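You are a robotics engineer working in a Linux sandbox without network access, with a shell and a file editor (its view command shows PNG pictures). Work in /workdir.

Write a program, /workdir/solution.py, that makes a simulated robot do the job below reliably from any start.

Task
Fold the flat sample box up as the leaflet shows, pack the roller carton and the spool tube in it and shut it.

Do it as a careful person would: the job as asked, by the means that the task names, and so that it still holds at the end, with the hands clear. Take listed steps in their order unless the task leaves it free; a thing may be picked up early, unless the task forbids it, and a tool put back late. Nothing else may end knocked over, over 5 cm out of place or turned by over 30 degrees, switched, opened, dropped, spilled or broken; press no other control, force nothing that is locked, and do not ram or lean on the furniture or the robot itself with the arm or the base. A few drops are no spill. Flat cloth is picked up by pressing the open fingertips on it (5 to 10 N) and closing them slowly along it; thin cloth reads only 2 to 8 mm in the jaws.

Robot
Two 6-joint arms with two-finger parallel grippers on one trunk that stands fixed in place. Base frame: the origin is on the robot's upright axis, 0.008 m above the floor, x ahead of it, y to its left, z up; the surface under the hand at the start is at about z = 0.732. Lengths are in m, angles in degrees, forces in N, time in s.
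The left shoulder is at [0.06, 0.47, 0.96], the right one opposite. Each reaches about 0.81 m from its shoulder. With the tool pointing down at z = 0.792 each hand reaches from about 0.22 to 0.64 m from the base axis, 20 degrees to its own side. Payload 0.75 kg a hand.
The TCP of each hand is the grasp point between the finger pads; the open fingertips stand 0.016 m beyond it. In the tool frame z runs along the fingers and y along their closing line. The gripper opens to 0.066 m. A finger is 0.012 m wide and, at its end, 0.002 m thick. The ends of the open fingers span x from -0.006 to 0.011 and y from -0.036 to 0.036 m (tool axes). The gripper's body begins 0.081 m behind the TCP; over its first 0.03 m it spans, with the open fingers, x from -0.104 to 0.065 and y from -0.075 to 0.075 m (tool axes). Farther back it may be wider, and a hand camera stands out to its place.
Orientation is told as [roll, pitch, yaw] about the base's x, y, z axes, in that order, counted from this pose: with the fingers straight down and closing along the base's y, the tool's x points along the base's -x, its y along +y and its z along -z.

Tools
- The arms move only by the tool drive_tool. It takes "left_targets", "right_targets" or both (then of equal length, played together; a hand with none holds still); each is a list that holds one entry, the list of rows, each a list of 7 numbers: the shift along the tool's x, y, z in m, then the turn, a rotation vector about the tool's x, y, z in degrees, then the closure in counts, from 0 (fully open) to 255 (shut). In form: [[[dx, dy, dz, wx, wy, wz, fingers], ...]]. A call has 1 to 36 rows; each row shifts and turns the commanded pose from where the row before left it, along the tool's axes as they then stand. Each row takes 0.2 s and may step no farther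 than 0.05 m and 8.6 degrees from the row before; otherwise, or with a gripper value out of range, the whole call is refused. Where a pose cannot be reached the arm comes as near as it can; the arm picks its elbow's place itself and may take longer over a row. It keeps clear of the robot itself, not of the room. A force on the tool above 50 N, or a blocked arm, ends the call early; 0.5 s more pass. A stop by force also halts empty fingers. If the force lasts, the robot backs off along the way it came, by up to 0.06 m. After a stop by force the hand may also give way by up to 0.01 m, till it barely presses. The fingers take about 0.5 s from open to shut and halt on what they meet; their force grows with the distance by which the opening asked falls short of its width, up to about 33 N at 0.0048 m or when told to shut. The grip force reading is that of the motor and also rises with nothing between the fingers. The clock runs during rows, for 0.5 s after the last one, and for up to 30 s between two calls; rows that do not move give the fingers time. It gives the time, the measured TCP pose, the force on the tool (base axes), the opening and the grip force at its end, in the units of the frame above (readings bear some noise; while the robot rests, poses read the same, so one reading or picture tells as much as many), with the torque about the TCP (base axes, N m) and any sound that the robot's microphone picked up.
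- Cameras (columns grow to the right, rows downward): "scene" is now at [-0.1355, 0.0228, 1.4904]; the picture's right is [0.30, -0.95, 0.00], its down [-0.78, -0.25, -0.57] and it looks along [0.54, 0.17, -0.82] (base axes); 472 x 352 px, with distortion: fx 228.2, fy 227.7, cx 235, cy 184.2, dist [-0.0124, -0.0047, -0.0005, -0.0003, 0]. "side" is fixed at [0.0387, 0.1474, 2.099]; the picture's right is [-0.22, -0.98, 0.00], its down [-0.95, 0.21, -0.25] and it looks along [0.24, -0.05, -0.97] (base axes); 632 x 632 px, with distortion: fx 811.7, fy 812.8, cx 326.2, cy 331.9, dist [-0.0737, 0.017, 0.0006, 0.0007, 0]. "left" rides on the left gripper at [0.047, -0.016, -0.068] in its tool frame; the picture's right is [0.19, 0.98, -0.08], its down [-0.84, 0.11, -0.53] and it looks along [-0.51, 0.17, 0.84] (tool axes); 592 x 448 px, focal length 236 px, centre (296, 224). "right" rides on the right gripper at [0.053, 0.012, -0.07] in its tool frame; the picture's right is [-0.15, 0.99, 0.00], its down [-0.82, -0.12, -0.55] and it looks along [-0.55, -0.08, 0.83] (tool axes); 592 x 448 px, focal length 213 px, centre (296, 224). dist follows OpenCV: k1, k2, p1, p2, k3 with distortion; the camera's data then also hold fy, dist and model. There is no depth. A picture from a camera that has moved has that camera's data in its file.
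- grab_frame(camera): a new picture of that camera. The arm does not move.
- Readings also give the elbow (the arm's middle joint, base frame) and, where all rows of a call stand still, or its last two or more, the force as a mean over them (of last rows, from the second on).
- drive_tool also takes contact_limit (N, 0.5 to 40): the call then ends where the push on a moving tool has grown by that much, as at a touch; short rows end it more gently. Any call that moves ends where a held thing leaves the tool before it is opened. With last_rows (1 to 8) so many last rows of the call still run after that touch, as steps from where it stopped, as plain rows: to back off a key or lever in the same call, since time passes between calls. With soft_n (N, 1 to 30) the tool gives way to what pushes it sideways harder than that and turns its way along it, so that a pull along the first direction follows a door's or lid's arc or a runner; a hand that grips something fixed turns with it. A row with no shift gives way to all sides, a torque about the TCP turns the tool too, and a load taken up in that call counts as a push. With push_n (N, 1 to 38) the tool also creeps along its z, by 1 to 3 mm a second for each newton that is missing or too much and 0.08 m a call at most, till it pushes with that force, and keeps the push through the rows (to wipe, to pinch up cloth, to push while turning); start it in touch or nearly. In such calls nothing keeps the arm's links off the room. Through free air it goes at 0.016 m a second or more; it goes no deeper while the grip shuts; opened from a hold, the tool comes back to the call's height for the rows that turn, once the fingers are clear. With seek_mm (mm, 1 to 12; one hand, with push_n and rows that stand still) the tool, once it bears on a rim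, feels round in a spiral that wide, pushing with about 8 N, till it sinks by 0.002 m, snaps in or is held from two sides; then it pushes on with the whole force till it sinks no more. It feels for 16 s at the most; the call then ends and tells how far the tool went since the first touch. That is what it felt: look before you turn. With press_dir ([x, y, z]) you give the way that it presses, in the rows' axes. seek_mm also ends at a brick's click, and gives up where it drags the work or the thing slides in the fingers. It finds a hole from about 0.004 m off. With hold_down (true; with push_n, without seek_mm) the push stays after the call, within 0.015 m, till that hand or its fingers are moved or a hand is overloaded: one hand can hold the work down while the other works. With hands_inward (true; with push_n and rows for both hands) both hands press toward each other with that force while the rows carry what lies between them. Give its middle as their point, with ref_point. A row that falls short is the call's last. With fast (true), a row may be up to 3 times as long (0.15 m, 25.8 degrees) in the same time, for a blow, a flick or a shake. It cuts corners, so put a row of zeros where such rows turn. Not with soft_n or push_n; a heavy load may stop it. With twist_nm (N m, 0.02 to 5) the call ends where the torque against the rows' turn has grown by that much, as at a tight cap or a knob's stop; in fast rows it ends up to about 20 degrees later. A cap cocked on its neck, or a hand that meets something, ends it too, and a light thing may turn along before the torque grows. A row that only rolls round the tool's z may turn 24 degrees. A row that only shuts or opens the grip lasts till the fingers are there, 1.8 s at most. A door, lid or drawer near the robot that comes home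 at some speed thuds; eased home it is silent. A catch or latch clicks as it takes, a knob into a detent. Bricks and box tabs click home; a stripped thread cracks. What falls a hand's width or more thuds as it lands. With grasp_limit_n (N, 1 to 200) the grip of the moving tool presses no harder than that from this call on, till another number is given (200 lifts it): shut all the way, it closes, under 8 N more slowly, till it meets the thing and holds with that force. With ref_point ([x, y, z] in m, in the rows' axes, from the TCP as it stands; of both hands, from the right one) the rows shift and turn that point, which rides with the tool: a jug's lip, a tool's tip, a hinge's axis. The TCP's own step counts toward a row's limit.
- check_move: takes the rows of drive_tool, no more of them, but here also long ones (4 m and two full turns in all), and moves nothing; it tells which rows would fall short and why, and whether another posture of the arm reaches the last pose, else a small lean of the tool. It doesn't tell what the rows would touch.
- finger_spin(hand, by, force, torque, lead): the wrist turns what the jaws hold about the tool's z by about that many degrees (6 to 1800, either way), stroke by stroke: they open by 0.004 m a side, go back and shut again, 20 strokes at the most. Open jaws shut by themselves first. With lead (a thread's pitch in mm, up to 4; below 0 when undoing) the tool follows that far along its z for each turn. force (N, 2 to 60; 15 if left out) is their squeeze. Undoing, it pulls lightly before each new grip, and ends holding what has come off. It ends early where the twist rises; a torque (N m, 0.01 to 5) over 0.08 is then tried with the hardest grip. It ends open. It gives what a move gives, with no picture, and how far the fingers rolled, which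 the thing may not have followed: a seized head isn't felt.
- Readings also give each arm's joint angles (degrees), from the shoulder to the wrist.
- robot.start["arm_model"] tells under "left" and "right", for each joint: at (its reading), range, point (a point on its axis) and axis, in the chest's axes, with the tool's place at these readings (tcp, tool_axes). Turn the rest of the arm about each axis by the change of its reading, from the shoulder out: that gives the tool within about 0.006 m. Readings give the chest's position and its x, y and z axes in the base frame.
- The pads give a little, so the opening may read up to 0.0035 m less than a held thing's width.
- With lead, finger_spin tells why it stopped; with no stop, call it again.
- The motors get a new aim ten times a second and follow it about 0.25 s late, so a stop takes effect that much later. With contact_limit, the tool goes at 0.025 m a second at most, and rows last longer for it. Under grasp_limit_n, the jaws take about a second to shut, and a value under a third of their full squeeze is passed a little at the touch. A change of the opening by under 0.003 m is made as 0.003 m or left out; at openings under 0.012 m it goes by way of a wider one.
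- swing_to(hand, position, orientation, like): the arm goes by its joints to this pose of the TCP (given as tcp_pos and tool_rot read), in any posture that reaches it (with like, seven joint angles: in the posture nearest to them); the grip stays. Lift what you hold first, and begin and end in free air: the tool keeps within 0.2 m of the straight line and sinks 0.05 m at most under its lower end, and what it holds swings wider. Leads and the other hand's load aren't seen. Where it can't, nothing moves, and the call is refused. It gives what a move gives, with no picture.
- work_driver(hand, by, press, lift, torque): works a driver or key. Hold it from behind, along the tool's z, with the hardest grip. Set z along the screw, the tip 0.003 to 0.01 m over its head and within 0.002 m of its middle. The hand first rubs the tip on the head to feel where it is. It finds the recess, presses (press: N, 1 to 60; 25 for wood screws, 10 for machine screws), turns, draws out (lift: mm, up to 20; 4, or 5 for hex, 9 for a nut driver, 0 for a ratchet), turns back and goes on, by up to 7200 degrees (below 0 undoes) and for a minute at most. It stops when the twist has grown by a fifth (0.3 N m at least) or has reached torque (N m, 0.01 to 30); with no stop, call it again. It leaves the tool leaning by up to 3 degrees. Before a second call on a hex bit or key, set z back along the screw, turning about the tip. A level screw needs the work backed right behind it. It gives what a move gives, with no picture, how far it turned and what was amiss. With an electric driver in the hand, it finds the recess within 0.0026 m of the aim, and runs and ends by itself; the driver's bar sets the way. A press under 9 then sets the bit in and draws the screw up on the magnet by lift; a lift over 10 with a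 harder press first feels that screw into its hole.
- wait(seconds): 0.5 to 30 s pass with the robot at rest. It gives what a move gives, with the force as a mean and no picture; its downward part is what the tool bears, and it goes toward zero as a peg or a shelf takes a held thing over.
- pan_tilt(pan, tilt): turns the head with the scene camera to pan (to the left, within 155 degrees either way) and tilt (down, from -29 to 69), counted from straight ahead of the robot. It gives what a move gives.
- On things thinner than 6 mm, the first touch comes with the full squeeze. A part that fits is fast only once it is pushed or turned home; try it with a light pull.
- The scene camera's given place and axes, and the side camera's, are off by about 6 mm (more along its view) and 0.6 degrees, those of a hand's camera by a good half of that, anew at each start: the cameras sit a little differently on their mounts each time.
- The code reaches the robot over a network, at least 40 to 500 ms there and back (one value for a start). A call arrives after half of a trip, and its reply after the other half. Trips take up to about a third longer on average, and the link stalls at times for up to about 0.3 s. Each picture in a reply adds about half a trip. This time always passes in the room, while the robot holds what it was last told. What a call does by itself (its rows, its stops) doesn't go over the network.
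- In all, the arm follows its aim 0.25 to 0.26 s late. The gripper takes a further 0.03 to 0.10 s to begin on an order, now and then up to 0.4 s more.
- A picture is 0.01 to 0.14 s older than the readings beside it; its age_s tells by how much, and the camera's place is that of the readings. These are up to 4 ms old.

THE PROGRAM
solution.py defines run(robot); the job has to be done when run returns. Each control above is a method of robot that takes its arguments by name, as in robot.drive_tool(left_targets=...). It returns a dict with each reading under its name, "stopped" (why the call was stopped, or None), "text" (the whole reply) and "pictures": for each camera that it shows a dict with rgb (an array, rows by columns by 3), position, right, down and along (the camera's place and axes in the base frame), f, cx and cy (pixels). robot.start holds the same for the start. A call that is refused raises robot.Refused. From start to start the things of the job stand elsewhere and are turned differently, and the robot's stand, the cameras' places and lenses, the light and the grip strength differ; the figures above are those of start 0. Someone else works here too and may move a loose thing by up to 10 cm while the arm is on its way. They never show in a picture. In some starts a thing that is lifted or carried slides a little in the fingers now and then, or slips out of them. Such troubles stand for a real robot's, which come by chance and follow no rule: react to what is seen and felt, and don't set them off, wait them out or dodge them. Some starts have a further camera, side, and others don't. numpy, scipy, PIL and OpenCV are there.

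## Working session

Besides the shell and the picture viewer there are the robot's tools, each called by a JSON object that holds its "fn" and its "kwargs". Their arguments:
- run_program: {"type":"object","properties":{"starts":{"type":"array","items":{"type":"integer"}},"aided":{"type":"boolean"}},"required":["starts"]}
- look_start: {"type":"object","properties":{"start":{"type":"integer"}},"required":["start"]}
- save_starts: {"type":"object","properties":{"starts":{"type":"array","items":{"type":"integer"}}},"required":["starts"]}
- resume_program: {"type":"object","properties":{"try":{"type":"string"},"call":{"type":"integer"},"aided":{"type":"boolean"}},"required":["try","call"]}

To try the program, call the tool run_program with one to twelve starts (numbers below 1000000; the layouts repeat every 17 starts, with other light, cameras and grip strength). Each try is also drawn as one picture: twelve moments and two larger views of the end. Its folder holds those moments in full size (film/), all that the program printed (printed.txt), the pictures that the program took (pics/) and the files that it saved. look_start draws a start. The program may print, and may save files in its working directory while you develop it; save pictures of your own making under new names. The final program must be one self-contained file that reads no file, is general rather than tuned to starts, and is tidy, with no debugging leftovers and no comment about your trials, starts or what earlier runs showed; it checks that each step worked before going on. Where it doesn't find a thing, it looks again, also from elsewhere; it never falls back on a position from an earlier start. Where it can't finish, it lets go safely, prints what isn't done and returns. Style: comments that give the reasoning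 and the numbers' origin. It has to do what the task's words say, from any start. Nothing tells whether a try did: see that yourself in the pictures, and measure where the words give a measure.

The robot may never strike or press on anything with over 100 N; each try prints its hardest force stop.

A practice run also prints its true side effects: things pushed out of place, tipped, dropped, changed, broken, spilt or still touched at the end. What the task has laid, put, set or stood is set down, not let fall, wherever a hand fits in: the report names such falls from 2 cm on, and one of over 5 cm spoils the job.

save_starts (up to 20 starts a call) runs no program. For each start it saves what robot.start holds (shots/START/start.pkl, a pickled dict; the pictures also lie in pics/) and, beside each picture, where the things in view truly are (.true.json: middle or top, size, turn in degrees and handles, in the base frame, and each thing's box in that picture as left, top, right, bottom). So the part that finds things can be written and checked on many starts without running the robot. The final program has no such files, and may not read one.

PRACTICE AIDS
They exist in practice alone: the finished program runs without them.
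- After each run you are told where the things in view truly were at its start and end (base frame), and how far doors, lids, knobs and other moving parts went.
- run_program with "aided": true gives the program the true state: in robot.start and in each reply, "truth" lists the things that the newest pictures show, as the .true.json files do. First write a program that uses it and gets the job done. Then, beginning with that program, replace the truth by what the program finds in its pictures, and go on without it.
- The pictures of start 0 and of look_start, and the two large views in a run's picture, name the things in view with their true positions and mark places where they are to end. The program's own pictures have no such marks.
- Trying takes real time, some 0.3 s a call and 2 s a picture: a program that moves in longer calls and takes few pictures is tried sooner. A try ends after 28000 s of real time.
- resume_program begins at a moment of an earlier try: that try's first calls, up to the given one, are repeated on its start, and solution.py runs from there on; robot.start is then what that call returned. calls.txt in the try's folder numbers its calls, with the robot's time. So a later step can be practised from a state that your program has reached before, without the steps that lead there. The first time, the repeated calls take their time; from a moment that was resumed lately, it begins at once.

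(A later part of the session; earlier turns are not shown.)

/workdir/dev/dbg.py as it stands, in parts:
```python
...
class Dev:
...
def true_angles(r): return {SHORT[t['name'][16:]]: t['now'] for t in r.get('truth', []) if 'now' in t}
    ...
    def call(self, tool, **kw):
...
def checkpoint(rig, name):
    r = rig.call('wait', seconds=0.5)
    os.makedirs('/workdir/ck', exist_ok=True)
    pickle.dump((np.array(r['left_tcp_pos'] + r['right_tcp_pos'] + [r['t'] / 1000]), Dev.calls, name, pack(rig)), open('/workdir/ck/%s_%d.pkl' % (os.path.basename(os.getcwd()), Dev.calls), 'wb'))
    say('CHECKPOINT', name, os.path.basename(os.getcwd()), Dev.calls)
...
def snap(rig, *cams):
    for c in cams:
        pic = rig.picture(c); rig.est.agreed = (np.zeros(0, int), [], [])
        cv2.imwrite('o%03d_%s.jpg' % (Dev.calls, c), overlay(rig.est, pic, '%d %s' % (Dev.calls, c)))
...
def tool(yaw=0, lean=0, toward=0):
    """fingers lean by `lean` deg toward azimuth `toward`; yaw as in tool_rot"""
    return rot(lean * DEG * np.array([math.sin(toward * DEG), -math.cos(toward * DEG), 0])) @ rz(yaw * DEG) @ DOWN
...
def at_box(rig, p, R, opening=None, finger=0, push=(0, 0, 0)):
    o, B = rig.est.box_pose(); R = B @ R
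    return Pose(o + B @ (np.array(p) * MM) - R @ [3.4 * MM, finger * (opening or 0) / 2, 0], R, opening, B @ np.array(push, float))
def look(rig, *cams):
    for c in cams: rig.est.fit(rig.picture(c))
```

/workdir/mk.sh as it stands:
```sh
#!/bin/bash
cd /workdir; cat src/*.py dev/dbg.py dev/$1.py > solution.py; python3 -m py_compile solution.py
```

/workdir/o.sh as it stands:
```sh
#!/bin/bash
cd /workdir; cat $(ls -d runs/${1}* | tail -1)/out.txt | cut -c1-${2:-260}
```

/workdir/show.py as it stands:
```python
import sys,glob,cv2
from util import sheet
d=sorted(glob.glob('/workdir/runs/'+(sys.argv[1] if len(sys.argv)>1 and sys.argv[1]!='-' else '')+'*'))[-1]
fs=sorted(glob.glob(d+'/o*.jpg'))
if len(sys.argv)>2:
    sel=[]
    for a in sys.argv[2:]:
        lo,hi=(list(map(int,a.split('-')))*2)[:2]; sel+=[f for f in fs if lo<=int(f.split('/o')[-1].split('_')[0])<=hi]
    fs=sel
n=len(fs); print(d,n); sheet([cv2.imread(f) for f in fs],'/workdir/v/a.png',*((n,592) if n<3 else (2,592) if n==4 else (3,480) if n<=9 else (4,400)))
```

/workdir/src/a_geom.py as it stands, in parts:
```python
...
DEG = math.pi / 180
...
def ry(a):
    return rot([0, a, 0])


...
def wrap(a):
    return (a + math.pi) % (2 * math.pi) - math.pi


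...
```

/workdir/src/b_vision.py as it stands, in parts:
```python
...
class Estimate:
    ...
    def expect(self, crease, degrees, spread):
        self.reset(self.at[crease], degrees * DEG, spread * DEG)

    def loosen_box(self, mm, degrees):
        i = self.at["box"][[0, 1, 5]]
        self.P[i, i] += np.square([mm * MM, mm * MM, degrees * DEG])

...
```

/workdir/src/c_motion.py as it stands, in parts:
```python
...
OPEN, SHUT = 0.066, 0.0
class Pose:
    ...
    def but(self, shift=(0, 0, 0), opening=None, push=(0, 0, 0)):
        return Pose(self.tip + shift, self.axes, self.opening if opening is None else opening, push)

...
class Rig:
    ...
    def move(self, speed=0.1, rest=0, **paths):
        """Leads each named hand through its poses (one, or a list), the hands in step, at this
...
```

```bash
cd /workdir && cat > dev/e5.py <<'E'
def experiment(rig, at):
    est = rig.est
    H = at_box(rig, [0, -55, 1.5], tool(90, 30, 90), OPEN)
    rig.move(right=H.but([0, 0, .012]), rest=2)
    rig.move(0.03, right=[H, H.but(push=[0, 0, -12])], rest=1)
    T = ry(-8 * DEG) @ tool(-90, 20, -90)
    def S(x, z, **k): return at_box(rig, [x, 40, z], T, OPEN, -1, **k)
    rig.move(left=[S(-141, 60), S(-141, 10)], rest=2); est.loosen_box(1, .3); look(rig, 'left', 'right')
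    rig.move(0.03, left=[S(-139, 0.5), S(-139, 0.5, push=[0, 0, -1.5])], rest=1)
    rig.move(0.02, left=[S(-134.7, 0.5, push=[0, 0, -0.5]), S(-134.7, 0.5, push=[4, 0, 0])], rest=1); snap(rig, 'left')
    def arc(a, r=48.2, f=4, low=0):
        c, s = math.cos(a * DEG), math.sin(a * DEG)
        return S(-86.5 - r * c - 1.5 * s, r * s + 0.5 - low, push=[f * c, 0, -f * s])
    for a in (5, 12, 20, 30, 40, 50): rig.move(0.03, left=arc(a), rest=0)
    snap(rig, 'left')
    rig.move(0.03, left=[arc(50, f=0), arc(50, 56, 0)], rest=1)
    rig.move(0.05, left=[S(-145, 40), S(-145, 5)], rest=1); snap(rig, 'left')
    checkpoint(rig, 'side1')
    now = true_angles(rig.reply)['side-']
    low = min(48.2 * math.sin(now * DEG) - 2, 12)
    rig.move(0.03, left=[arc(now, f=0, low=low), arc(now, f=3, low=low)])
    for top, back in ((70, 30), (90, 50), (105, 60), (120, 70)):
        rig.move(0.04, left=[arc(a, f=3 * (a < 50), low=low) for a in np.linspace(now, top, 6)], rest=1)
        rig.move(0.04, left=[arc(a, f=0, low=low) for a in np.linspace(top, back, 5)], rest=1); now = back
    snap(rig, 'left', 'right', 'scene')
    for t in (5, 20, 30): rig.call('wait', seconds=t)
E
./mk.sh e5
```

```text
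(no output)
```

{"fn": "resume_program", "kwargs": {"try": "007_start15", "call": 40, "aided": true}}

```text
start 15: the program ran to its end; ended at 202 s after 34 calls; force stops 0; side effects: sample box is still touched; picture: runs/008_start15/film.png
truly, at the start (base frame, m): flat sample box middle [0.48, 0.018, 0.751], turned -177.0 degrees; roller carton middle [0.578, 0.303, 0.759], turned -54.0 degrees; flat sample box inside top [0.48, 0.016, 0.752], turned -177.0 degrees; spool tube middle [0.332, 0.272, 0.76], turned -32.0 degrees; flat sample box right side middle [0.369, 0.012, 0.751], turned to 0.0 degrees (shut 90.0, open 0.0); flat sample box right back ear middle [0.375, -0.086, 0.751], turned to 0.0 degrees (shut 90.0, open 0.0); flat sample box right front ear middle [0.364, 0.112, 0.751], turned to -0.0 degrees (shut 90.0, open 0.0); flat sample box back wall middle [0.485, -0.081, 0.751], turned to -0.0 degrees (shut 90.0, open 0.0); flat sample box right lid wing middle [0.39, -0.182, 0.751], turned to 0.0 degrees (shut 90.0, open 0.0); flat sample box inner wall middle [0.472, 0.17, 0.751], turned to 0.0 degrees (shut 90.0, open 0.0); flat sample box front wall middle [0.475, 0.116, 0.751], turned to -0.0 degrees (shut 90.0, open 0.0); flat sample box wall top middle [0.473, 0.143, 0.751], turned to -0.0 degrees (shut 90.0, open 0.0); flat sample box lid middle [0.49, -0.173, 0.751], turned to 0.0 degrees (shut 90.0, open 0.0); flat sample box left side middle [0.59, 0.023, 0.751], turned to 0.0 degrees (shut 90.0, open 0.0); flat sample box left back ear middle [0.595, -0.074, 0.751], turned to 0.0 degrees (shut 90.0, open 0.0); flat sample box left front ear middle [0.585, 0.123, 0.751], turned to -0.0 degrees (shut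 90.0, open 0.0)
truly, at the end (base frame, m): flat sample box middle [0.398, 0.001, 0.751], turned -178.0 degrees; roller carton middle [0.578, 0.303, 0.759], turned -54.0 degrees; flat sample box inside top [0.398, -0.001, 0.752], turned -178.0 degrees; spool tube middle [0.302, 0.421, 0.76], turned -32.0 degrees; flat sample box back wall middle [0.402, -0.098, 0.751], turned to 0.0 degrees (shut 90.0, open 0.0); flat sample box right side middle [0.288, -0.003, 0.751], turned to 0.9 degrees (shut 90.0, open 0.0); flat sample box right front ear middle [0.284, 0.097, 0.751], turned to -0.0 degrees (shut 90.0, open 0.0); flat sample box front wall middle [0.395, 0.099, 0.751], turned to -0.0 degrees (shut 90.0, open 0.0); flat sample box right back ear middle [0.291, -0.101, 0.751], turned to 0.0 degrees (shut 90.0, open 0.0); flat sample box left back ear middle [0.512, -0.093, 0.751], turned to 0.0 degrees (shut 90.0, open 0.0); flat sample box left side middle [0.509, 0.004, 0.751], turned to 0.0 degrees (shut 90.0, open 0.0); flat sample box lid middle [0.405, -0.191, 0.751], turned to -0.0 degrees (shut 90.0, open 0.0); flat sample box wall top middle [0.394, 0.126, 0.751], turned to 0.0 degrees (shut 90.0, open 0.0); flat sample box inner wall middle [0.393, 0.153, 0.751], turned to -0.0 degrees (shut 90.0, open 0.0); flat sample box right lid wing middle [0.305, -0.197, 0.751], turned to 0.0 degrees (shut 90.0, open 0.0); flat sample box left lid wing middle [0.505, -0.19, 0.751], turned to 0.0 degrees (shut 90.0, open 0.0)
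truly, parts that move: flat sample box right side turns from 90 (shut) to 0 (open) degrees: 0 at the start, 0 to 1.6 on the way, 0.9 at the end; flat sample box right back ear turns from 90 (shut) to 0 (open) degrees: 0 at the start, 0 to 0 on the way, 0 at the end; flat sample box right front ear turns from 90 (shut) to 0 (open) degrees: -0 at the start, -0 to -0 on the way, -0 at the end; flat sample box back wall turns from 90 (shut) to 0 (open) degrees: -0 at the start, -0 to -0 on the way, 0 at the end; flat sample box right lid wing turns from 90 (shut) to 0 (open) degrees: 0 at the start, 0 to 0 on the way, 0 at the end; flat sample box inner wall turns from 90 (shut) to 0 (open) degrees: 0 at the start, 0 to 0 on the way, -0 at the end; flat sample box front wall turns from 90 (shut) to 0 (open) degrees: -0 at the start, -0 to -0 on the way, -0 at the end; flat sample box wall top turns from 90 (shut) to 0 (open) degrees: -0 at the start, -0 to -0 on the way, 0 at the end
```

```bash
cd /workdir && ./o.sh; python3 show.py
```

```text
restored 40 clear 0.0003605551275463592
41 dr t97 R b[0.2 -53.3 16.5] e[0.2 -1.3 1.3] F[0.9 0.3 1.3] w65.9 box [395 0 751] 2 t0  
42 dr t99 R b[0.7 -53.2 4.9] e[0.7 -1.2 1.7] F[-1.5 -0.2 13.6] w65.9 box [396 2 751] 2 t0  
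43 dr t104 L b[-108.5 36.1 16.4] e[-0.0 -0.7 0.6] F[0.3 -0.5 1.6] w64.7  
   fit left 0.93 [393.8 -1.1 749.8] 2.0 
   fit right 0.78 [393.7 -1.1 749.8] 2.0 
46 dr t106 L b[-107.2 37.4 5.9] e[-0.7 0.6 -0.4] F[-0.9 2.7 1.9] w64.7  
47 dr t108 L b[-101.8 37.3 6.8] e[0.4 0.5 0.6] F[-3.4 3.2 1.3] w65.1 box [397 1 751] 2 t0  
49 dr t109 L b[-101.6 37.4 8.0] e[0.5 0.6 -2.4] F[-1.3 -1.0 -3.8] w65.1 box [397 1 751] 2 t0 side-=2 
50 dr t110 L b[-92.4 37.2 19.4] e[9.1 0.4 3.2] F[1.7 -1.8 -2.4] w64.7 box [398 1 751] 2 t0 side-=1 
51 dr t111 L b[-93.3 40.2 21.4] e[6.5 3.4 -1.4] F[0.5 -0.9 -2.1] w64.7  
52 dr t112 L b[-90.8 40.4 29.1] e[5.7 3.6 -1.2] F[0.4 -0.4 -3.0] w64.7  
53 dr t113 L b[-87.6 39.9 35.0] e[4.3 3.1 -2.3] F[-0.1 0.2 -2.6] w64.7  
54 dr t114 L b[-82.2 40.5 41.1] e[3.9 3.6 -2.1] F[0.5 0.4 -2.1] w64.7  
56 dr t116 L b[-91.3 37.6 47.7] e[-0.2 0.8 -1.5] F[2.1 -2.7 -2.5] w64.7  
57 dr t118 L b[-112.7 37.0 11.4] e[-0.2 0.2 0.6] F[0.6 -0.1 1.7] w64.7  
59 wa t120  
CHECKPOINT side1 008_start15 59
60 dr t121 L b[-97.7 38.5 10.1] e[4.5 1.7 1.8] F[-1.5 2.4 0.8] w64.7 box [398 1 751] 2 t0  
61 dr t124 L b[-72.9 37.8 50.8] e[-1.1 1.0 -1.9] F[-0.7 0.3 -1.6] w64.7  
62 dr t127 L b[-97.3 37.4 32.8] e[-0.8 0.6 1.3] F[0.1 -0.3 2.0] w64.7  
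63 dr t130 L b[-55.6 37.3 56.7] e[-0.1 0.5 1.1] F[-2.3 3.4 1.5] w64.7  
64 dr t132 L b[-86.5 38.8 42.6] e[-0.4 2.0 -1.7] F[0.2 0.9 -0.4] w64.7  
65 dr t135 L b[-43.9 35.1 53.2] e[-0.9 -1.7 -0.7] F[-2.9 3.1 -0.0] w64.7  
66 dr t138 L b[-79.4 38.5 47.9] e[0.0 1.7 -1.3] F[3.4 -3.5 -2.4] w64.7  
67 dr t141 L b[-32.6 37.1 50.8] e[-1.4 0.2 1.6] F[-2.4 2.6 0.8] w64.7  
68 dr t144 L b[-71.7 36.6 52.5] e[0.2 -0.2 -0.2] F[2.9 -3.0 -1.8] w64.7  
72 wa t150  
73 wa t171  
74 wa t202  
/workdir/runs/008_start15 8
```

```bash
cd /workdir && cat > dev/e5.py <<'E'
def experiment(rig, at):
    est = rig.est
    H = at_box(rig, [0, -60, 1.5], tool(90, 35, 90), OPEN)
    rig.move(right=H.but([0, 0, .012]), rest=2)
    rig.move(0.03, right=[H, H.but(push=[0, 0, -12])], rest=1)
    T = ry(-8 * DEG) @ tool(90)
    def S(x, z, **k): return at_box(rig, [x, 40, z], T, OPEN, 1, **k)
    rig.move(left=[S(-141, 60), S(-141, 10)], rest=2); est.loosen_box(1, .3); look(rig, 'left', 'right')
    z0 = -1.5
    rig.move(0.03, left=[S(-139, z0), S(-139, z0, push=[0, 0, -2])], rest=1)
    rig.move(0.02, left=[S(-134.7, z0, push=[0, 0, -1]), S(-134.7, z0, push=[6, 0, -1])], rest=1); snap(rig, 'left')
    def arc(a, r=48.2, f=6, low=0):
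        c, s = math.cos(a * DEG), math.sin(a * DEG)
        return S(-86.5 - r * c - 1.5 * s, r * s + z0 - low, push=[f * c, 0, -f * s])
    for a in (5, 12, 20, 30, 40, 50): rig.move(0.03, left=arc(a), rest=0)
    snap(rig, 'left')
    rig.move(0.03, left=[arc(50, f=0), arc(50, 56, 0)], rest=1)
    rig.move(0.05, left=[S(-145, 40), S(-145, 5)], rest=1); snap(rig, 'left')
    checkpoint(rig, 'side1')
    now = true_angles(rig.reply)['side-']
    if now < 5: return
    low = min(48.2 * math.sin(now * DEG) - 2, 12)
    rig.move(0.03, left=[arc(now, f=0, low=low), arc(now, f=3, low=low)])
    for top, back in ((70, 30), (90, 50), (105, 60), (120, 70)):
        rig.move(0.04, left=[arc(a, f=3 * (a < 50), low=low) for a in np.linspace(now, top, 6)], rest=1)
        rig.move(0.04, left=[arc(a, f=0, low=low) for a in np.linspace(top, back, 5)], rest=1); now = back
    snap(rig, 'left', 'right', 'scene')
    for t in (5, 20, 30): rig.call('wait', seconds=t)
E
./mk.sh e5
```

```text
(no output)
```

{"fn": "resume_program", "kwargs": {"try": "007_start15", "call": 40, "aided": true}}

```text
start 15: the program ran to its end; ended at 120 s after 19 calls; force stops 0; side effects: sample box is still touched; picture: runs/009_start15/film.png
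truly, at the start (base frame, m): flat sample box middle [0.48, 0.018, 0.751], turned -177.0 degrees; roller carton middle [0.578, 0.303, 0.759], turned -54.0 degrees; flat sample box inside top [0.48, 0.016, 0.752], turned -177.0 degrees; spool tube middle [0.332, 0.272, 0.76], turned -32.0 degrees; flat sample box right side middle [0.369, 0.012, 0.751], turned to 0.0 degrees (shut 90.0, open 0.0); flat sample box right back ear middle [0.375, -0.086, 0.751], turned to 0.0 degrees (shut 90.0, open 0.0); flat sample box right front ear middle [0.364, 0.112, 0.751], turned to -0.0 degrees (shut 90.0, open 0.0); flat sample box back wall middle [0.485, -0.081, 0.751], turned to -0.0 degrees (shut 90.0, open 0.0); flat sample box right lid wing middle [0.39, -0.182, 0.751], turned to 0.0 degrees (shut 90.0, open 0.0); flat sample box inner wall middle [0.472, 0.17, 0.751], turned to 0.0 degrees (shut 90.0, open 0.0); flat sample box front wall middle [0.475, 0.116, 0.751], turned to -0.0 degrees (shut 90.0, open 0.0); flat sample box wall top middle [0.473, 0.143, 0.751], turned to -0.0 degrees (shut 90.0, open 0.0); flat sample box lid middle [0.49, -0.173, 0.751], turned to 0.0 degrees (shut 90.0, open 0.0); flat sample box left side middle [0.59, 0.023, 0.751], turned to 0.0 degrees (shut 90.0, open 0.0); flat sample box left back ear middle [0.595, -0.074, 0.751], turned to 0.0 degrees (shut 90.0, open 0.0); flat sample box left front ear middle [0.585, 0.123, 0.751], turned to -0.0 degrees (shut 90.0, open 0.0)
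truly, at the end (base frame, m): flat sample box middle [0.401, 0.0, 0.751], turned -179.0 degrees; roller carton middle [0.578, 0.303, 0.759], turned -54.0 degrees; flat sample box inside top [0.401, -0.001, 0.752], turned -179.0 degrees; spool tube middle [0.302, 0.421, 0.76], turned -32.0 degrees; flat sample box back wall middle [0.402, -0.098, 0.751], turned to 0.0 degrees (shut 90.0, open 0.0); flat sample box right side middle [0.29, -0.001, 0.751], turned to 0.6 degrees (shut 90.0, open 0.0); flat sample box right front ear middle [0.289, 0.099, 0.751], turned to -0.0 degrees (shut 90.0, open 0.0); flat sample box right back ear middle [0.292, -0.099, 0.751], turned to 0.5 degrees (shut 90.0, open 0.0); flat sample box left back ear middle [0.513, -0.096, 0.751], turned to 0.9 degrees (shut 90.0, open 0.0); flat sample box lid middle [0.403, -0.191, 0.751], turned to -0.0 degrees (shut 90.0, open 0.0); flat sample box left side middle [0.511, 0.002, 0.751], turned to 0.0 degrees (shut 90.0, open 0.0); flat sample box front wall middle [0.399, 0.099, 0.751], turned to 0.1 degrees (shut 90.0, open 0.0); flat sample box wall top middle [0.399, 0.126, 0.751], turned to -0.0 degrees (shut 90.0, open 0.0); flat sample box right lid wing middle [0.303, -0.195, 0.751], turned to 0.0 degrees (shut 90.0, open 0.0); flat sample box left lid wing middle [0.504, -0.192, 0.751], turned to 0.0 degrees (shut 90.0, open 0.0); flat sample box inner wall middle [0.398, 0.153, 0.751], turned to -0.0 degrees (shut 90.0, open 0.0)
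truly, parts that move: flat sample box right side turns from 90 (shut) to 0 (open) degrees: 0 at the start, 0 to 1.5 on the way, 0.6 at the end; flat sample box right back ear turns from 90 (shut) to 0 (open) degrees: 0 at the start, 0 to 0.5 on the way, 0.5 at the end; flat sample box right front ear turns from 90 (shut) to 0 (open) degrees: -0 at the start, -0 to -0 on the way, -0 at the end; flat sample box back wall turns from 90 (shut) to 0 (open) degrees: -0 at the start, -0 to -0 on the way, 0 at the end; flat sample box right lid wing turns from 90 (shut) to 0 (open) degrees: 0 at the start, 0 to 0 on the way, 0 at the end; flat sample box inner wall turns from 90 (shut) to 0 (open) degrees: 0 at the start, 0 to 0 on the way, -0 at the end; flat sample box front wall turns from 90 (shut) to 0 (open) degrees: -0 at the start, -0 to 0.1 on the way, 0.1 at the end; flat sample box wall top turns from 90 (shut) to 0 (open) degrees: -0 at the start, -0 to -0 on the way, -0 at the end
```

```bash
cd /workdir && ./o.sh; python3 show.py
```

```text
restored 40 clear 0.0003605551275463592
41 dr t97 R b[0.0 -58.5 17.2] e[0.0 -1.3 1.7] F[0.9 0.3 1.3] w65.9 box [395 0 751] 2 t0  
42 dr t99 R b[0.4 -57.8 5.7] e[0.4 -0.5 2.2] F[-3.2 -2.3 12.7] w65.9 box [396 1 751] 2 t0  
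43 dr t104 L b[-108.5 43.6 15.3] e[-0.2 0.2 0.7] F[0.3 -0.4 1.5] w64.7 box [397 1 751] 2 t0  
   fit left 0.94 [393.3 -1.2 750.0] 1.9 
   fit right 0.79 [393.2 -1.2 750.0] 1.9 
46 dr t106 L b[-107.5 44.4 2.9] e[-1.2 1.0 -0.2] F[-0.1 2.3 4.2] w64.7 box [397 2 751] 2 t0  
47 dr t108 L b[-97.9 45.2 3.9] e[4.2 1.8 0.8] F[-3.0 1.3 2.0] w65.1 box [400 1 751] 1 t0  
49 dr t109 L b[-97.1 45.5 4.9] e[4.9 2.1 -2.4] F[-1.4 -1.9 -4.0] w65.1 box [400 1 751] 1 t0 side-=2 
50 dr t110 L b[-92.9 46.3 13.8] e[8.4 2.9 0.7] F[0.4 -1.8 -1.6] w64.7 box [401 0 751] 1 t0  
51 dr t111 L b[-88.8 49.1 17.8] e[10.8 5.7 -1.8] F[0.7 -0.2 -2.7] w64.7  
52 dr t112 L b[-86.0 48.0 25.7] e[10.3 4.6 -1.5] F[-0.0 -0.3 -2.8] w64.7  
53 dr t113 L b[-83.7 48.9 31.5] e[8.0 5.5 -2.6] F[-0.1 -0.2 -2.4] w64.7  
54 dr t114 L b[-78.4 49.0 37.7] e[7.5 5.6 -2.3] F[0.8 -0.5 -2.8] w64.7  
56 dr t116 L b[-91.8 43.9 44.4] e[-0.9 0.5 -1.6] F[3.3 -3.3 -1.8] w64.7  
57 dr t118 L b[-112.6 43.7 10.5] e[-0.3 0.3 0.9] F[-0.2 -1.4 1.8] w64.7  
59 wa t120  
CHECKPOINT side1 009_start15 59
/workdir/runs/009_start15 5
```

```bash
cd /workdir && cat > dev/e6.py <<'E'
def experiment(rig, at):
    est = rig.est
    rig.move(right=at_box(rig, [-80, -230, 60], tool(90, 30, 90), OPEN))
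    def S(tilt, w, z=1.5, opening=None, d=6, f=0):
        P = at_box(rig, [-86.5 + d, 0, z], ry(tilt * DEG) @ tool(-90), w, 1, push=[0, 0, -f])
        if opening is not None: P.opening = opening
        return P
    rig.move(left=[S(-2, .062, 60), S(-2, .062, 10)], rest=2); est.loosen_box(1, .3); look(rig, 'left', 'right')
    rig.move(0.03, left=[S(-2, .062), S(-2, .062, f=12)], rest=1)
    rig.move(0.02, left=S(-2, .0545, opening=0, f=12), rest=3, grasp_limit_n=6); snap(rig, 'left')
    for a in (3, 10, 20, 30, 40, 50): rig.move(0.04, left=S(a, .0545 - a * 5e-5, opening=0, f=12))
    snap(rig, 'left', 'right')
    rig.move(0.03, left=S(50, .066, f=12), rest=2)
    rig.move(0.05, left=[S(a, .066, f=12) for a in (40, 30, 20, 10, 0)], rest=1); snap(rig, 'left', 'right')
    checkpoint(rig, 'side1')
    for top in (30, 20, 30):
        now = true_angles(rig.reply)['side-']
        if now < 5: return
        w = .006 + .048 * math.cos(now * DEG)
        rig.move(0.03, left=S(0, w, f=12))
        rig.move(0.03, left=S(0, w, opening=0, f=12), rest=4)
        w = est.opening['left']
        rig.move(0.04, left=[S(a, w, opening=0, f=12) for a in np.linspace(0, top, 4)], rest=1); snap(rig, 'right')
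        rig.move(0.03, left=S(top, .066, f=12), rest=2)
        rig.move(0.05, left=[S(a, .066, f=12) for a in np.linspace(top, 0, 4)], rest=1)
    snap(rig, 'left', 'right', 'scene')
    for t in (5, 20, 30): rig.call('wait', seconds=t)
E
./mk.sh e6
```

```text
(no output)
```

{"fn": "resume_program", "kwargs": {"try": "007_start15", "call": 40, "aided": true}}

```text
start 15: the program ran to its end; ended at 122 s after 20 calls; force stops 0; side effects: the hand isn't clear of sample box; picture: runs/010_start15/film.png
truly, at the start (base frame, m): flat sample box middle [0.48, 0.018, 0.751], turned -177.0 degrees; roller carton middle [0.578, 0.303, 0.759], turned -54.0 degrees; flat sample box inside top [0.48, 0.016, 0.752], turned -177.0 degrees; spool tube middle [0.332, 0.272, 0.76], turned -32.0 degrees; flat sample box right side middle [0.369, 0.012, 0.751], turned to 0.0 degrees (shut 90.0, open 0.0); flat sample box right back ear middle [0.375, -0.086, 0.751], turned to 0.0 degrees (shut 90.0, open 0.0); flat sample box right front ear middle [0.364, 0.112, 0.751], turned to -0.0 degrees (shut 90.0, open 0.0); flat sample box back wall middle [0.485, -0.081, 0.751], turned to -0.0 degrees (shut 90.0, open 0.0); flat sample box right lid wing middle [0.39, -0.182, 0.751], turned to 0.0 degrees (shut 90.0, open 0.0); flat sample box inner wall middle [0.472, 0.17, 0.751], turned to 0.0 degrees (shut 90.0, open 0.0); flat sample box front wall middle [0.475, 0.116, 0.751], turned to -0.0 degrees (shut 90.0, open 0.0); flat sample box wall top middle [0.473, 0.143, 0.751], turned to -0.0 degrees (shut 90.0, open 0.0); flat sample box lid middle [0.49, -0.173, 0.751], turned to 0.0 degrees (shut 90.0, open 0.0); flat sample box left side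 middle [0.59, 0.023, 0.751], turned to 0.0 degrees (shut 90.0, open 0.0); flat sample box left back ear middle [0.595, -0.074, 0.751], turned to 0.0 degrees (shut 90.0, open 0.0); flat sample box left front ear middle [0.585, 0.123, 0.751], turned to -0.0 degrees (shut 90.0, open 0.0)
truly, at the end (base frame, m): flat sample box middle [0.409, -0.013, 0.751], turned -178.0 degrees; roller carton middle [0.578, 0.303, 0.759], turned -54.0 degrees; flat sample box inside top [0.409, -0.015, 0.752], turned -178.0 degrees; spool tube middle [0.302, 0.421, 0.76], turned -32.0 degrees; flat sample box right side middle [0.298, -0.017, 0.751], turned to 1.6 degrees (shut 90.0, open 0.0); flat sample box right lid wing middle [0.315, -0.211, 0.751], turned to 0.0 degrees (shut 90.0, open 0.0); flat sample box right front ear middle [0.295, 0.083, 0.751], turned to 0.0 degrees (shut 90.0, open 0.0); flat sample box right back ear middle [0.302, -0.114, 0.751], turned to 0.0 degrees (shut 90.0, open 0.0); flat sample box lid middle [0.415, -0.204, 0.751], turned to -0.0 degrees (shut 90.0, open 0.0); flat sample box lid flap middle [0.418, -0.293, 0.751], turned to 0.0 degrees (shut 90.0, open 0.0); flat sample box front wall middle [0.406, 0.085, 0.751], turned to 0.0 degrees (shut 90.0, open 0.0); flat sample box back wall middle [0.412, -0.111, 0.751], turned to 0.0 degrees (shut 90.0, open 0.0); flat sample box wall top middle [0.405, 0.112, 0.751], turned to 0.0 degrees (shut 90.0, open 0.0); flat sample box inner wall middle [0.404, 0.139, 0.751], turned to 0.0 degrees (shut 90.0, open 0.0); flat sample box left lid wing middle [0.516, -0.204, 0.751], turned to 0.0 degrees (shut 90.0, open 0.0); flat sample box left side middle [0.52, -0.01, 0.751], turned to 0.0 degrees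 (shut 90.0, open 0.0)
truly, parts that move: flat sample box right side turns from 90 (shut) to 0 (open) degrees: 0 at the start, 0 to 12.7 on the way, 1.6 at the end; flat sample box right back ear turns from 90 (shut) to 0 (open) degrees: 0 at the start, 0 to 0 on the way, 0 at the end; flat sample box right front ear turns from 90 (shut) to 0 (open) degrees: -0 at the start, -0 to -0 on the way, 0 at the end; flat sample box back wall turns from 90 (shut) to 0 (open) degrees: -0 at the start, -0 to -0 on the way, 0 at the end; flat sample box right lid wing turns from 90 (shut) to 0 (open) degrees: 0 at the start, 0 to 0 on the way, 0 at the end; flat sample box inner wall turns from 90 (shut) to 0 (open) degrees: 0 at the start, 0 to 0 on the way, 0 at the end; flat sample box front wall turns from 90 (shut) to 0 (open) degrees: -0 at the start, -0 to -0 on the way, 0 at the end; flat sample box wall top turns from 90 (shut) to 0 (open) degrees: -0 at the start, -0 to -0 on the way, 0 at the end
```

```bash
cd /workdir && ./o.sh; python3 show.py
```

```text
restored 40 clear 0.0003605551275463592
41 dr t98 R b[-81.4 -227.9 61.6] e[-1.4 -0.9 -0.1] F[2.3 0.6 -1.7] w65.9 box [395 0 751] 2 t0  
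42 dr t103 L b[-112.4 -3.5 9.0] e[-0.9 -0.1 0.1] F[-0.1 -0.6 1.5] w61.6  
   fit left 0.95 [393.1 -1.2 750.1] 1.9 
   fit right 0.77 [393.1 -1.3 750.3] 1.9 
45 dr t105 L b[-112.6 -2.2 -0.1] e[-1.2 1.2 -0.5] F[-0.9 0.7 10.6] w61.6  
46 dr t107 L b[-109.1 -3.3 0.3] e[-1.3 0.1 -0.3] F[-1.9 3.2 9.0] w52.3 box [395 -1 751] 2 t0  
48 dr t108 L b[-108.7 -3.3 2.3] e[-1.0 0.1 -0.6] F[-3.1 3.9 7.2] w51.9 box [395 -1 751] 2 t0 side-=5 
49 dr t109 L b[-108.3 -3.3 5.3] e[-1.2 0.1 -0.9] F[-2.9 4.5 9.3] w51.9 box [395 -1 751] 2 t0 side-=13 
50 dr t112 L b[-101.9 -0.1 5.2] e[3.8 3.3 -5.4] F[1.6 -1.8 4.5] w25.0 box [388 2 751] 2 t0 side-=2 
51 dr t113 L b[-100.6 3.1 4.0] e[2.8 6.5 -10.8] F[-2.8 3.4 1.4] w0.0 box [384 4 751] 3 t0 side-=2 
52 dr t114 L b[-99.2 4.5 6.5] e[1.4 7.9 -11.9] F[-4.2 5.9 0.5] w0.0  
53 dr t116 L b[-102.7 10.2 5.7] e[-5.5 13.6 -15.7] F[-4.6 5.9 1.1] w0.0  {'left hand out of reach, approached as far as the arm can': 'row 2 (row 2: joint 2 at its end (1 is at the shoulder); short by 0.004 m and 3.0 degrees)'}
56 dr t118 L b[-107.8 4.1 22.0] e[-6.1 7.5 -4.8] F[5.4 -7.2 0.7] w65.5 box [401 -3 751] 2 t0 side-=2 
57 dr t120 L b[-107.7 -8.3 4.1] e[5.8 -4.9 2.6] F[0.9 3.6 12.9] w65.5 box [409 -13 751] 2 t0 side-=2 
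60 wa t122  
CHECKPOINT side1 010_start15 60
/workdir/runs/010_start15 7
```

```bash
cd /workdir && cat > dev/e6.py <<'E'
def experiment(rig, at):
    est = rig.est
    if at == 'clear':
        rig.move(right=at_box(rig, [-80, -230, 60], tool(90, 30, 90), OPEN))
        P = at_box(rig, [0, -60, 1.5], tool(-90, 20, -110), OPEN)
        rig.move(left=[P.but([0, 0, .05]), P.but([0, 0, .012])])
        rig.move(0.03, left=[P, P.but(push=[0, 0, -10])], rest=1)
        d = np.r_[-.05, .06, 0]
        rig.move(0.06, left=P.but(d, push=[0, 0, -10]), rest=1)
        rig.move(left=[P.but(d + [0, 0, .01]), P.but(d + [0, 0, .12])], rest=2)
        est.x[est.at['box'][:3]] += d; est.loosen_box(15, 4); look(rig, 'scene', 'left', 'right')
        checkpoint(rig, 'near')
    def S(tilt, w, z=1.5, opening=None, d=6, f=0):
        P = at_box(rig, [-86.5 + d, 20, z], ry(tilt * DEG) @ tool(-90), w, 1, push=[0, 0, -f])
        if opening is not None: P.opening = opening
        return P
    F = 20
    rig.move(left=[S(-2, .062, 60), S(-2, .062, 10)], rest=2); est.loosen_box(1, .3); look(rig, 'left', 'right')
    rig.move(0.03, left=[S(-2.7, .062), S(-2.7, .062, f=F)], rest=1)
    rig.move(0.02, left=S(-2.7, .053, opening=0, f=F), rest=3, grasp_limit_n=15); snap(rig, 'left')
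    rig.move(0.04, left=[S(a, .052, opening=0, f=F) for a in (3, 10, 20)])
    for a in (30, 40, 50): rig.move(0.04, left=S(a, .052 - a * 5e-5, opening=0, f=F))
    snap(rig, 'left', 'right')
    rig.move(0.03, left=S(50, .066, f=12), rest=2)
    rig.move(0.05, left=[S(a, .066, f=12) for a in (40, 30, 20, 10, 0)], rest=1); snap(rig, 'left', 'right')
    checkpoint(rig, 'side1')
    for top in (30, 20, 30):
        now = true_angles(rig.reply)['side-']
        if now < 5: return
        w = .006 + .048 * math.cos(now * DEG)
        rig.move(0.03, left=S(0, w, f=12))
        rig.move(0.03, left=S(0, w, opening=0, f=12), rest=4)
        w = est.opening['left']
        rig.move(0.04, left=[S(a, w, opening=0, f=12) for a in np.linspace(0, top, 4)], rest=1); snap(rig, 'right')
        rig.move(0.03, left=S(top, .066, f=12), rest=2)
        rig.move(0.05, left=[S(a, .066, f=12) for a in np.linspace(top, 0, 4)], rest=1)
    snap(rig, 'left', 'right', 'scene')
    for t in (5, 20, 30): rig.call('wait', seconds=t)
E
./mk.sh e6
```

```text
(no output)
```

{"fn": "resume_program", "kwargs": {"try": "007_start15", "call": 40, "aided": true}}

```text
start 15: the program ran to its end; ended at 131 s after 26 calls; force stops 0; side effects: the hand isn't clear of sample box; picture: runs/011_start15/film.png
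truly, at the start (base frame, m): flat sample box middle [0.48, 0.018, 0.751], turned -177.0 degrees; roller carton middle [0.578, 0.303, 0.759], turned -54.0 degrees; flat sample box inside top [0.48, 0.016, 0.752], turned -177.0 degrees; spool tube middle [0.332, 0.272, 0.76], turned -32.0 degrees; flat sample box right side middle [0.369, 0.012, 0.751], turned to 0.0 degrees (shut 90.0, open 0.0); flat sample box right back ear middle [0.375, -0.086, 0.751], turned to 0.0 degrees (shut 90.0, open 0.0); flat sample box right front ear middle [0.364, 0.112, 0.751], turned to -0.0 degrees (shut 90.0, open 0.0); flat sample box back wall middle [0.485, -0.081, 0.751], turned to -0.0 degrees (shut 90.0, open 0.0); flat sample box right lid wing middle [0.39, -0.182, 0.751], turned to 0.0 degrees (shut 90.0, open 0.0); flat sample box inner wall middle [0.472, 0.17, 0.751], turned to 0.0 degrees (shut 90.0, open 0.0); flat sample box front wall middle [0.475, 0.116, 0.751], turned to -0.0 degrees (shut 90.0, open 0.0); flat sample box wall top middle [0.473, 0.143, 0.751], turned to -0.0 degrees (shut 90.0, open 0.0); flat sample box lid middle [0.49, -0.173, 0.751], turned to 0.0 degrees (shut 90.0, open 0.0); flat sample box left side middle [0.59, 0.023, 0.751], turned to 0.0 degrees (shut 90.0, open 0.0); flat sample box left back ear middle [0.595, -0.074, 0.751], turned to 0.0 degrees (shut 90.0, open 0.0); flat sample box left front ear middle [0.585, 0.123, 0.751], turned to -0.0 degrees (shut 90.0, open 0.0)
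truly, at the end (base frame, m): flat sample box middle [0.349, 0.057, 0.751], turned -178.0 degrees; roller carton middle [0.578, 0.303, 0.759], turned -54.0 degrees; flat sample box inside top [0.349, 0.056, 0.752], turned -178.0 degrees; spool tube middle [0.302, 0.421, 0.76], turned -32.0 degrees; flat sample box right side middle [0.239, 0.053, 0.751], turned to 0.0 degrees (shut 90.0, open 0.0); flat sample box lid flap middle [0.361, -0.222, 0.751], turned to 0.0 degrees (shut 90.0, open 0.0); flat sample box right front ear middle [0.235, 0.153, 0.751], turned to 0.0 degrees (shut 90.0, open 0.0); flat sample box right back ear middle [0.243, -0.045, 0.751], turned to 0.0 degrees (shut 90.0, open 0.0); flat sample box lid middle [0.357, -0.134, 0.751], turned to 0.0 degrees (shut 90.0, open 0.0); flat sample box right lid wing middle [0.257, -0.141, 0.751], turned to 0.0 degrees (shut 90.0, open 0.0); flat sample box front wall middle [0.345, 0.156, 0.751], turned to 0.0 degrees (shut 90.0, open 0.0); flat sample box wall top middle [0.344, 0.183, 0.751], turned to 0.0 degrees (shut 90.0, open 0.0); flat sample box back wall middle [0.353, -0.041, 0.751], turned to -0.0 degrees (shut 90.0, open 0.0); flat sample box inner wall middle [0.343, 0.21, 0.751], turned to 0.0 degrees (shut 90.0, open 0.0); flat sample box left lid wing middle [0.458, -0.133, 0.751], turned to 0.0 degrees (shut 90.0, open 0.0); flat sample box left side middle [0.46, 0.062, 0.751], turned to 0.0 degrees (shut 90.0, open 0.0)
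truly, parts that move: flat sample box right side turns from 90 (shut) to 0 (open) degrees: 0 at the start, 0 to 0 on the way, 0 at the end; flat sample box right back ear turns from 90 (shut) to 0 (open) degrees: 0 at the start, 0 to 0 on the way, 0 at the end; flat sample box right front ear turns from 90 (shut) to 0 (open) degrees: -0 at the start, -0 to -0 on the way, 0 at the end; flat sample box back wall turns from 90 (shut) to 0 (open) degrees: -0 at the start, -0 to -0 on the way, -0 at the end; flat sample box right lid wing turns from 90 (shut) to 0 (open) degrees: 0 at the start, 0 to 0 on the way, 0 at the end; flat sample box inner wall turns from 90 (shut) to 0 (open) degrees: 0 at the start, 0 to 0 on the way, 0 at the end; flat sample box front wall turns from 90 (shut) to 0 (open) degrees: -0 at the start, -0 to -0 on the way, 0 at the end; flat sample box wall top turns from 90 (shut) to 0 (open) degrees: -0 at the start, -0 to -0 on the way, 0 at the end
```

```bash
cd /workdir && ./o.sh; python3 show.py
```

```text
restored 40 clear 0.0003605551275463592
41 dr t98 R b[-81.4 -227.9 61.6] e[-1.4 -0.9 -0.1] F[2.3 0.6 -1.7] w65.9 box [395 0 751] 2 t0  
42 dr t103 L b[-1.1 -59.6 14.0] e[-1.1 3.6 -0.6] F[-1.2 1.7 1.4] w64.7  
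43 dr t105 L b[1.6 -63.0 6.9] e[1.6 0.2 4.3] F[-4.0 6.3 13.4] w64.4 box [399 -4 751] 2 t0  
44 dr t107 L b[-44.2 -0.3 7.2] e[3.7 1.3 4.6] F[4.2 -4.4 5.3] w64.7 box [352 56 751] 2 t0  
45 dr t110 L b[-47.1 -1.9 122.6] e[0.8 -0.3 -0.0] F[0.6 -0.6 -1.9] w64.7 box [349 57 751] 2 t0  
   fit scene 0.88 [346.6 56.1 749.9] 2.1 
   fit left 0.87 [346.8 56.3 749.8] 2.1 
   fit right 0.79 [346.7 56.1 750.2] 2.1 
49 wa t112  
CHECKPOINT near 011_start15 49
50 dr t115 L b[-113.3 16.7 20.1] e[-1.9 0.1 11.2] F[-0.2 -0.5 1.8] w64.7  {'left hand out of reach, approached as far as the arm can': "row 11 (row 11: the arm would meet the robot's body; short by 0.011 m and 0.0 degrees)"}
   fit left 0.83 [346.7 55.8 750.3] 2.1 
   fit right 0.78 [346.6 55.9 750.3] 2.1 
53 dr t117 L b[-112.0 18.6 11.1] e[-0.6 2.0 11.1] F[-1.8 2.4 1.7] w64.7  {'left hand out of reach, approached as far as the arm can': "row 3 (row 3: the arm would meet the robot's body; short by 0.013 m and 2.0 degrees)"}
54 dr t118 L b[-106.3 16.1 12.0] e[0.6 -0.5 11.8] F[-0.3 1.5 0.9] w30.0  
56 dr t121 L b[-98.7 17.2 21.9] e[6.2 0.6 11.5] F[-2.3 3.6 1.8] w0.0  
57 dr t122 L b[-94.4 18.3 24.0] e[8.0 1.7 9.8] F[-3.2 3.6 1.7] w0.0  
58 dr t123 L b[-91.1 19.8 25.1] e[8.5 3.2 7.6] F[-3.4 3.7 0.7] w0.0  
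59 dr t124 L b[-87.5 19.4 24.9] e[8.9 2.8 4.5] F[-2.3 3.6 1.4] w0.0  
62 dr t126 L b[-93.7 15.7 36.5] e[8.0 -0.9 9.7] F[3.7 -4.4 -2.7] w65.9  
63 dr t129 L b[-111.3 14.0 17.3] e[2.2 -2.6 15.8] F[1.3 -4.0 -1.6] w65.9  
66 wa t131  
CHECKPOINT side1 011_start15 66
/workdir/runs/011_start15 10
```

```bash
cd /workdir && sed -i 's/d = np.r_\[-.05, .06, 0\]/d = np.r_[-.015, .08, 0]/' dev/e6.py && ./mk.sh e6
```

```text
(no output)
```

{"fn": "resume_program", "kwargs": {"try": "007_start15", "call": 40, "aided": true}}

```text
start 15: the program ran to its end; ended at 234 s after 50 calls; force stops 0; side effects: sample box right side is still touched; picture: runs/012_start15/film.png
truly, at the start (base frame, m): flat sample box middle [0.48, 0.018, 0.751], turned -177.0 degrees; roller carton middle [0.578, 0.303, 0.759], turned -54.0 degrees; flat sample box inside top [0.48, 0.016, 0.752], turned -177.0 degrees; spool tube middle [0.332, 0.272, 0.76], turned -32.0 degrees; flat sample box right side middle [0.369, 0.012, 0.751], turned to 0.0 degrees (shut 90.0, open 0.0); flat sample box right back ear middle [0.375, -0.086, 0.751], turned to 0.0 degrees (shut 90.0, open 0.0); flat sample box right front ear middle [0.364, 0.112, 0.751], turned to -0.0 degrees (shut 90.0, open 0.0); flat sample box back wall middle [0.485, -0.081, 0.751], turned to -0.0 degrees (shut 90.0, open 0.0); flat sample box right lid wing middle [0.39, -0.182, 0.751], turned to 0.0 degrees (shut 90.0, open 0.0); flat sample box inner wall middle [0.472, 0.17, 0.751], turned to 0.0 degrees (shut 90.0, open 0.0); flat sample box front wall middle [0.475, 0.116, 0.751], turned to -0.0 degrees (shut 90.0, open 0.0); flat sample box wall top middle [0.473, 0.143, 0.751], turned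 to -0.0 degrees (shut 90.0, open 0.0); flat sample box lid middle [0.49, -0.173, 0.751], turned to 0.0 degrees (shut 90.0, open 0.0); flat sample box left side middle [0.59, 0.023, 0.751], turned to 0.0 degrees (shut 90.0, open 0.0); flat sample box left back ear middle [0.595, -0.074, 0.751], turned to 0.0 degrees (shut 90.0, open 0.0); flat sample box left front ear middle [0.585, 0.123, 0.751], turned to -0.0 degrees (shut 90.0, open 0.0)
truly, at the end (base frame, m): flat sample box middle [0.404, 0.067, 0.757], turned -178.0 degrees; roller carton middle [0.578, 0.303, 0.759], turned -54.0 degrees; flat sample box inside top [0.404, 0.065, 0.759], turned -178.0 degrees; spool tube middle [0.302, 0.421, 0.76], turned -32.0 degrees; flat sample box right side middle [0.293, 0.062, 0.751], turned to 4.3 degrees (shut 90.0, open 0.0); flat sample box right front ear middle [0.289, 0.162, 0.751], turned to 0.3 degrees (shut 90.0, open 0.0); flat sample box lid flap middle [0.415, -0.213, 0.762], turned to -0.0 degrees (shut 90.0, open 0.0); flat sample box right back ear middle [0.298, -0.035, 0.751], turned to 0.2 degrees (shut 90.0, open 0.0); flat sample box right lid wing middle [0.312, -0.131, 0.753], turned to 1.0 degrees (shut 90.0, open 0.0); flat sample box front wall middle [0.4, 0.165, 0.758], turned to 0.9 degrees (shut 90.0, open 0.0); flat sample box lid middle [0.412, -0.124, 0.76], turned to 0.2 degrees (shut 90.0, open 0.0); flat sample box wall top middle [0.398, 0.192, 0.758], turned to -0.0 degrees (shut 90.0, open 0.0); flat sample box back wall middle [0.408, -0.031, 0.758], turned to 1.0 degrees (shut 90.0, open 0.0); flat sample box inner wall middle [0.397, 0.219, 0.758], turned to -0.0 degrees (shut 90.0, open 0.0); flat sample box left lid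 wing middle [0.511, -0.123, 0.767], turned to 0.0 degrees (shut 90.0, open 0.0); flat sample box left side middle [0.514, 0.071, 0.766], turned to 0.0 degrees (shut 90.0, open 0.0)
truly, parts that move: flat sample box right side turns from 90 (shut) to 0 (open) degrees: 0 at the start, 0 to 34.6 on the way, 4.3 at the end; flat sample box right back ear turns from 90 (shut) to 0 (open) degrees: 0 at the start, 0 to 0.2 on the way, 0.2 at the end; flat sample box right front ear turns from 90 (shut) to 0 (open) degrees: -0 at the start, -0 to 0.3 on the way, 0.3 at the end; flat sample box back wall turns from 90 (shut) to 0 (open) degrees: -0 at the start, -0 to 1.1 on the way, 1 at the end; flat sample box right lid wing turns from 90 (shut) to 0 (open) degrees: 0 at the start, 0 to 1 on the way, 1 at the end; flat sample box inner wall turns from 90 (shut) to 0 (open) degrees: 0 at the start, 0 to 0 on the way, -0 at the end; flat sample box front wall turns from 90 (shut) to 0 (open) degrees: -0 at the start, -0 to 0.9 on the way, 0.9 at the end; flat sample box wall top turns from 90 (shut) to 0 (open) degrees: -0 at the start, -0 to -0 on the way, -0 at the end
```

```bash
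cd /workdir && ./o.sh; python3 show.py
```

```text
restored 40 clear 0.0003605551275463592
41 dr t98 R b[-81.4 -227.9 61.6] e[-1.4 -0.9 -0.1] F[2.3 0.6 -1.7] w65.9 box [395 0 751] 2 t0  
42 dr t103 L b[-1.1 -59.6 14.0] e[-1.1 3.6 -0.6] F[-1.2 1.7 1.4] w64.7  
43 dr t105 L b[1.6 -63.0 6.9] e[1.6 0.2 4.3] F[-4.0 6.3 13.4] w64.4 box [399 -4 751] 2 t0  
44 dr t107 L b[-13.7 15.6 7.3] e[-1.4 -1.6 4.7] F[3.7 -4.7 5.4] w64.7 box [381 72 751] 2 t0  
45 dr t110 L b[-11.1 16.1 125.1] e[1.2 -1.2 2.5] F[0.6 -0.5 -1.8] w64.7 box [381 74 751] 2 t0  
   fit scene 0.92 [378.5 73.3 750.1] 2.1 
   fit left 0.97 [378.6 73.5 749.9] 2.1 
   fit right 0.88 [378.5 73.3 750.3] 2.0 
49 wa t112  
CHECKPOINT near 012_start15 49
50 dr t115 L b[-112.7 16.4 9.3] e[-1.2 -0.2 0.3] F[0.0 -0.6 1.3] w64.7  
   fit left 0.90 [378.8 73.2 750.4] 2.0 
   fit right 0.87 [378.7 73.2 750.4] 2.0 
53 dr t117 L b[-111.6 18.0 -0.3] e[-0.2 1.4 -0.4] F[-1.5 1.6 17.7] w64.7  
54 dr t119 L b[-108.4 17.3 -0.3] e[-1.4 0.7 -0.6] F[-2.4 4.0 16.3] w55.0 box [379 73 751] 2 t0  
56 dr t122 L b[-102.6 18.0 6.4] e[2.3 1.4 -4.0] F[0.6 -1.3 7.5] w28.5 box [378 73 751] 2 t0 side-=5 
57 dr t123 L b[-99.6 24.9 1.7] e[2.7 8.3 -12.4] F[-2.4 3.6 1.9] w0.0 box [370 78 751] 2 t0 side-=5 
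58 dr t124 L b[-96.6 25.8 1.7] e[3.0 9.2 -15.8] F[-2.6 3.3 1.6] w0.0 box [373 78 751] 2 t0 side-=5 
59 dr t126 L b[-92.8 26.3 2.7] e[3.6 9.7 -17.8] F[-2.5 3.6 1.8] w0.0 box [374 77 751] 2 t0 side-=5 
62 dr t128 L b[-97.8 16.7 25.7] e[3.9 0.1 -1.1] F[2.5 -3.3 6.7] w64.4 box [391 69 751] 2 t0 side-=5 
63 dr t131 L b[-112.4 18.2 1.2] e[1.1 1.6 -0.3] F[1.7 -2.8 3.7] w65.5 box [389 72 751] 2 t0 side-=5 
66 wa t132  
CHECKPOINT side1 012_start15 66
67 dr t134 L b[-109.9 17.5 1.2] e[-2.5 0.9 -0.3] F[-2.4 2.4 8.6] w53.4 box [385 71 751] 2 t0 side-=5 
68 dr t140 L b[-108.6 17.6 1.3] e[-1.2 1.0 -0.2] F[-1.2 1.2 9.3] w45.2 box [384 71 751] 2 t0 side-=5 
69 dr t143 L b[-100.0 15.5 14.0] e[0.0 -1.1 1.2] F[-3.8 4.5 12.4] w41.3 box [390 67 751] 2 t0 side-=35 
71 dr t145 L b[-104.5 17.6 17.2] e[4.6 1.0 -0.8] F[3.2 -2.9 4.8] w65.5 box [394 69 751] 2 t0 side-=10 
72 dr t147 L b[-112.8 18.9 1.5] e[0.7 2.3 0.0] F[2.2 -2.7 3.4] w65.9 box [390 71 751] 2 t0 side-=10 
73 dr t148 L b[-109.4 17.2 1.4] e[-2.3 0.6 -0.1] F[-2.5 3.9 8.6] w53.4 box [387 69 751] 2 t0 side-=10 
74 dr t154 L b[-108.6 16.6 2.1] e[-1.5 0.0 0.6] F[-2.0 2.1 9.8] w41.7 box [385 69 751] 2 t0 side-=11 
75 dr t157 L b[-100.7 13.4 10.9] e[-0.6 -3.2 2.2] F[-2.2 2.2 11.2] w39.8 box [392 65 751] 2 t0 side-=31 
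77 dr t159 L b[-107.3 17.9 13.0] e[4.2 1.3 0.2] F[3.2 -4.0 4.8] w65.5 box [399 69 751] 2 t0 side-=7 
78 dr t161 L b[-111.6 18.1 2.1] e[1.9 1.5 0.6] F[2.4 -2.7 3.7] w65.9 box [396 71 751] 2 t0 side-=7 
79 dr t162 L b[-109.7 16.5 1.2] e[-2.4 -0.1 -0.3] F[-3.1 3.7 11.9] w55.8 box [393 69 756] 2 t4 back=1 side-=5 
80 dr t168 L b[-107.5 16.9 1.7] e[-0.1 0.3 0.2] F[-0.9 0.9 10.1] w36.7 box [389 69 755] 2 t3 side-=5 
81 dr t172 L b[-95.2 17.9 6.2] e[1.2 1.3 -4.4] F[-0.8 -0.3 1.9] w5.1 box [392 70 751] 3 t0 side-=10 
83 dr t174 L b[-109.3 15.2 17.6] e[-0.2 -1.4 -0.4] F[1.6 -5.4 3.4] w65.5 box [404 65 757] 2 t4 back=1 side-=4 wing-=1 
84 dr t176 L b[-114.3 15.7 1.4] e[-0.8 -0.9 -0.1] F[1.5 -4.9 2.5] w65.9 box [404 67 757] 2 t4 back=1 side-=4 wing-=1 
88 wa t183  
89 wa t204  
90 wa t234  
/workdir/runs/012_start15 16
```

```bash
cd /workdir && cat >> dev/dbg.py <<'E'
def sync(rig, *cams):
    """dev: take crease angles and rough box pose from the truth, then refine by pictures"""
    est = rig.est
    for k, v in true_angles(rig.reply).items(): est.expect(k, v, 2)
    b = [t for t in rig.reply['truth'] if t['name'] == 'flat sample box']
    if b:
        i = est.at['box']; est.x[i[:2]] = np.array(b[0]['centre'][:2]) - [.002, .001]; est.x[i[5]] = wrap((b[0]['yaw'] - 180) * DEG)
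    est.loosen_box(2, 1); look(rig, *cams)
E
cat > dev/e6.py <<'E'
def experiment(rig, at):
    est = rig.est
    def S(tilt, w, z=1.5, opening=None, d=7, f=0):
        P = at_box(rig, [-86.5 + d, 20, z], ry(tilt * DEG) @ tool(-90), w, 1, push=[0, 0, -f])
        if opening is not None: P.opening = opening
        return P
    for top in (45, 45, 30, 30, 45):
        rig.move(0.05, left=S(0, .066, 12), rest=2); sync(rig, 'left', 'right')
        now = true_angles(rig.reply)['side-']
        w = .005 + .048 * math.cos(now * DEG)
        rig.move(0.05, left=[S(0, w + .008, 12), S(0, w + .008), S(0, w + .008, f=15)])
        rig.move(0.03, left=S(0, w, opening=0, f=15), rest=4, grasp_limit_n=15)
        w = est.opening['left']
        rig.move(0.04, left=[S(a, w, opening=0, f=15) for a in np.linspace(0, top, 4)], rest=1); snap(rig, 'right')
        rig.move(0.03, left=S(top, .066, f=12), rest=2)
        rig.move(0.05, left=[S(a, .066, 8) for a in np.linspace(top, 0, 4)], rest=1)
    checkpoint(rig, 'side2')
    snap(rig, 'left', 'right', 'scene')
    for t in (5, 20, 30): rig.call('wait', seconds=t)
E
./mk.sh e6
```

```text
(no output)
```

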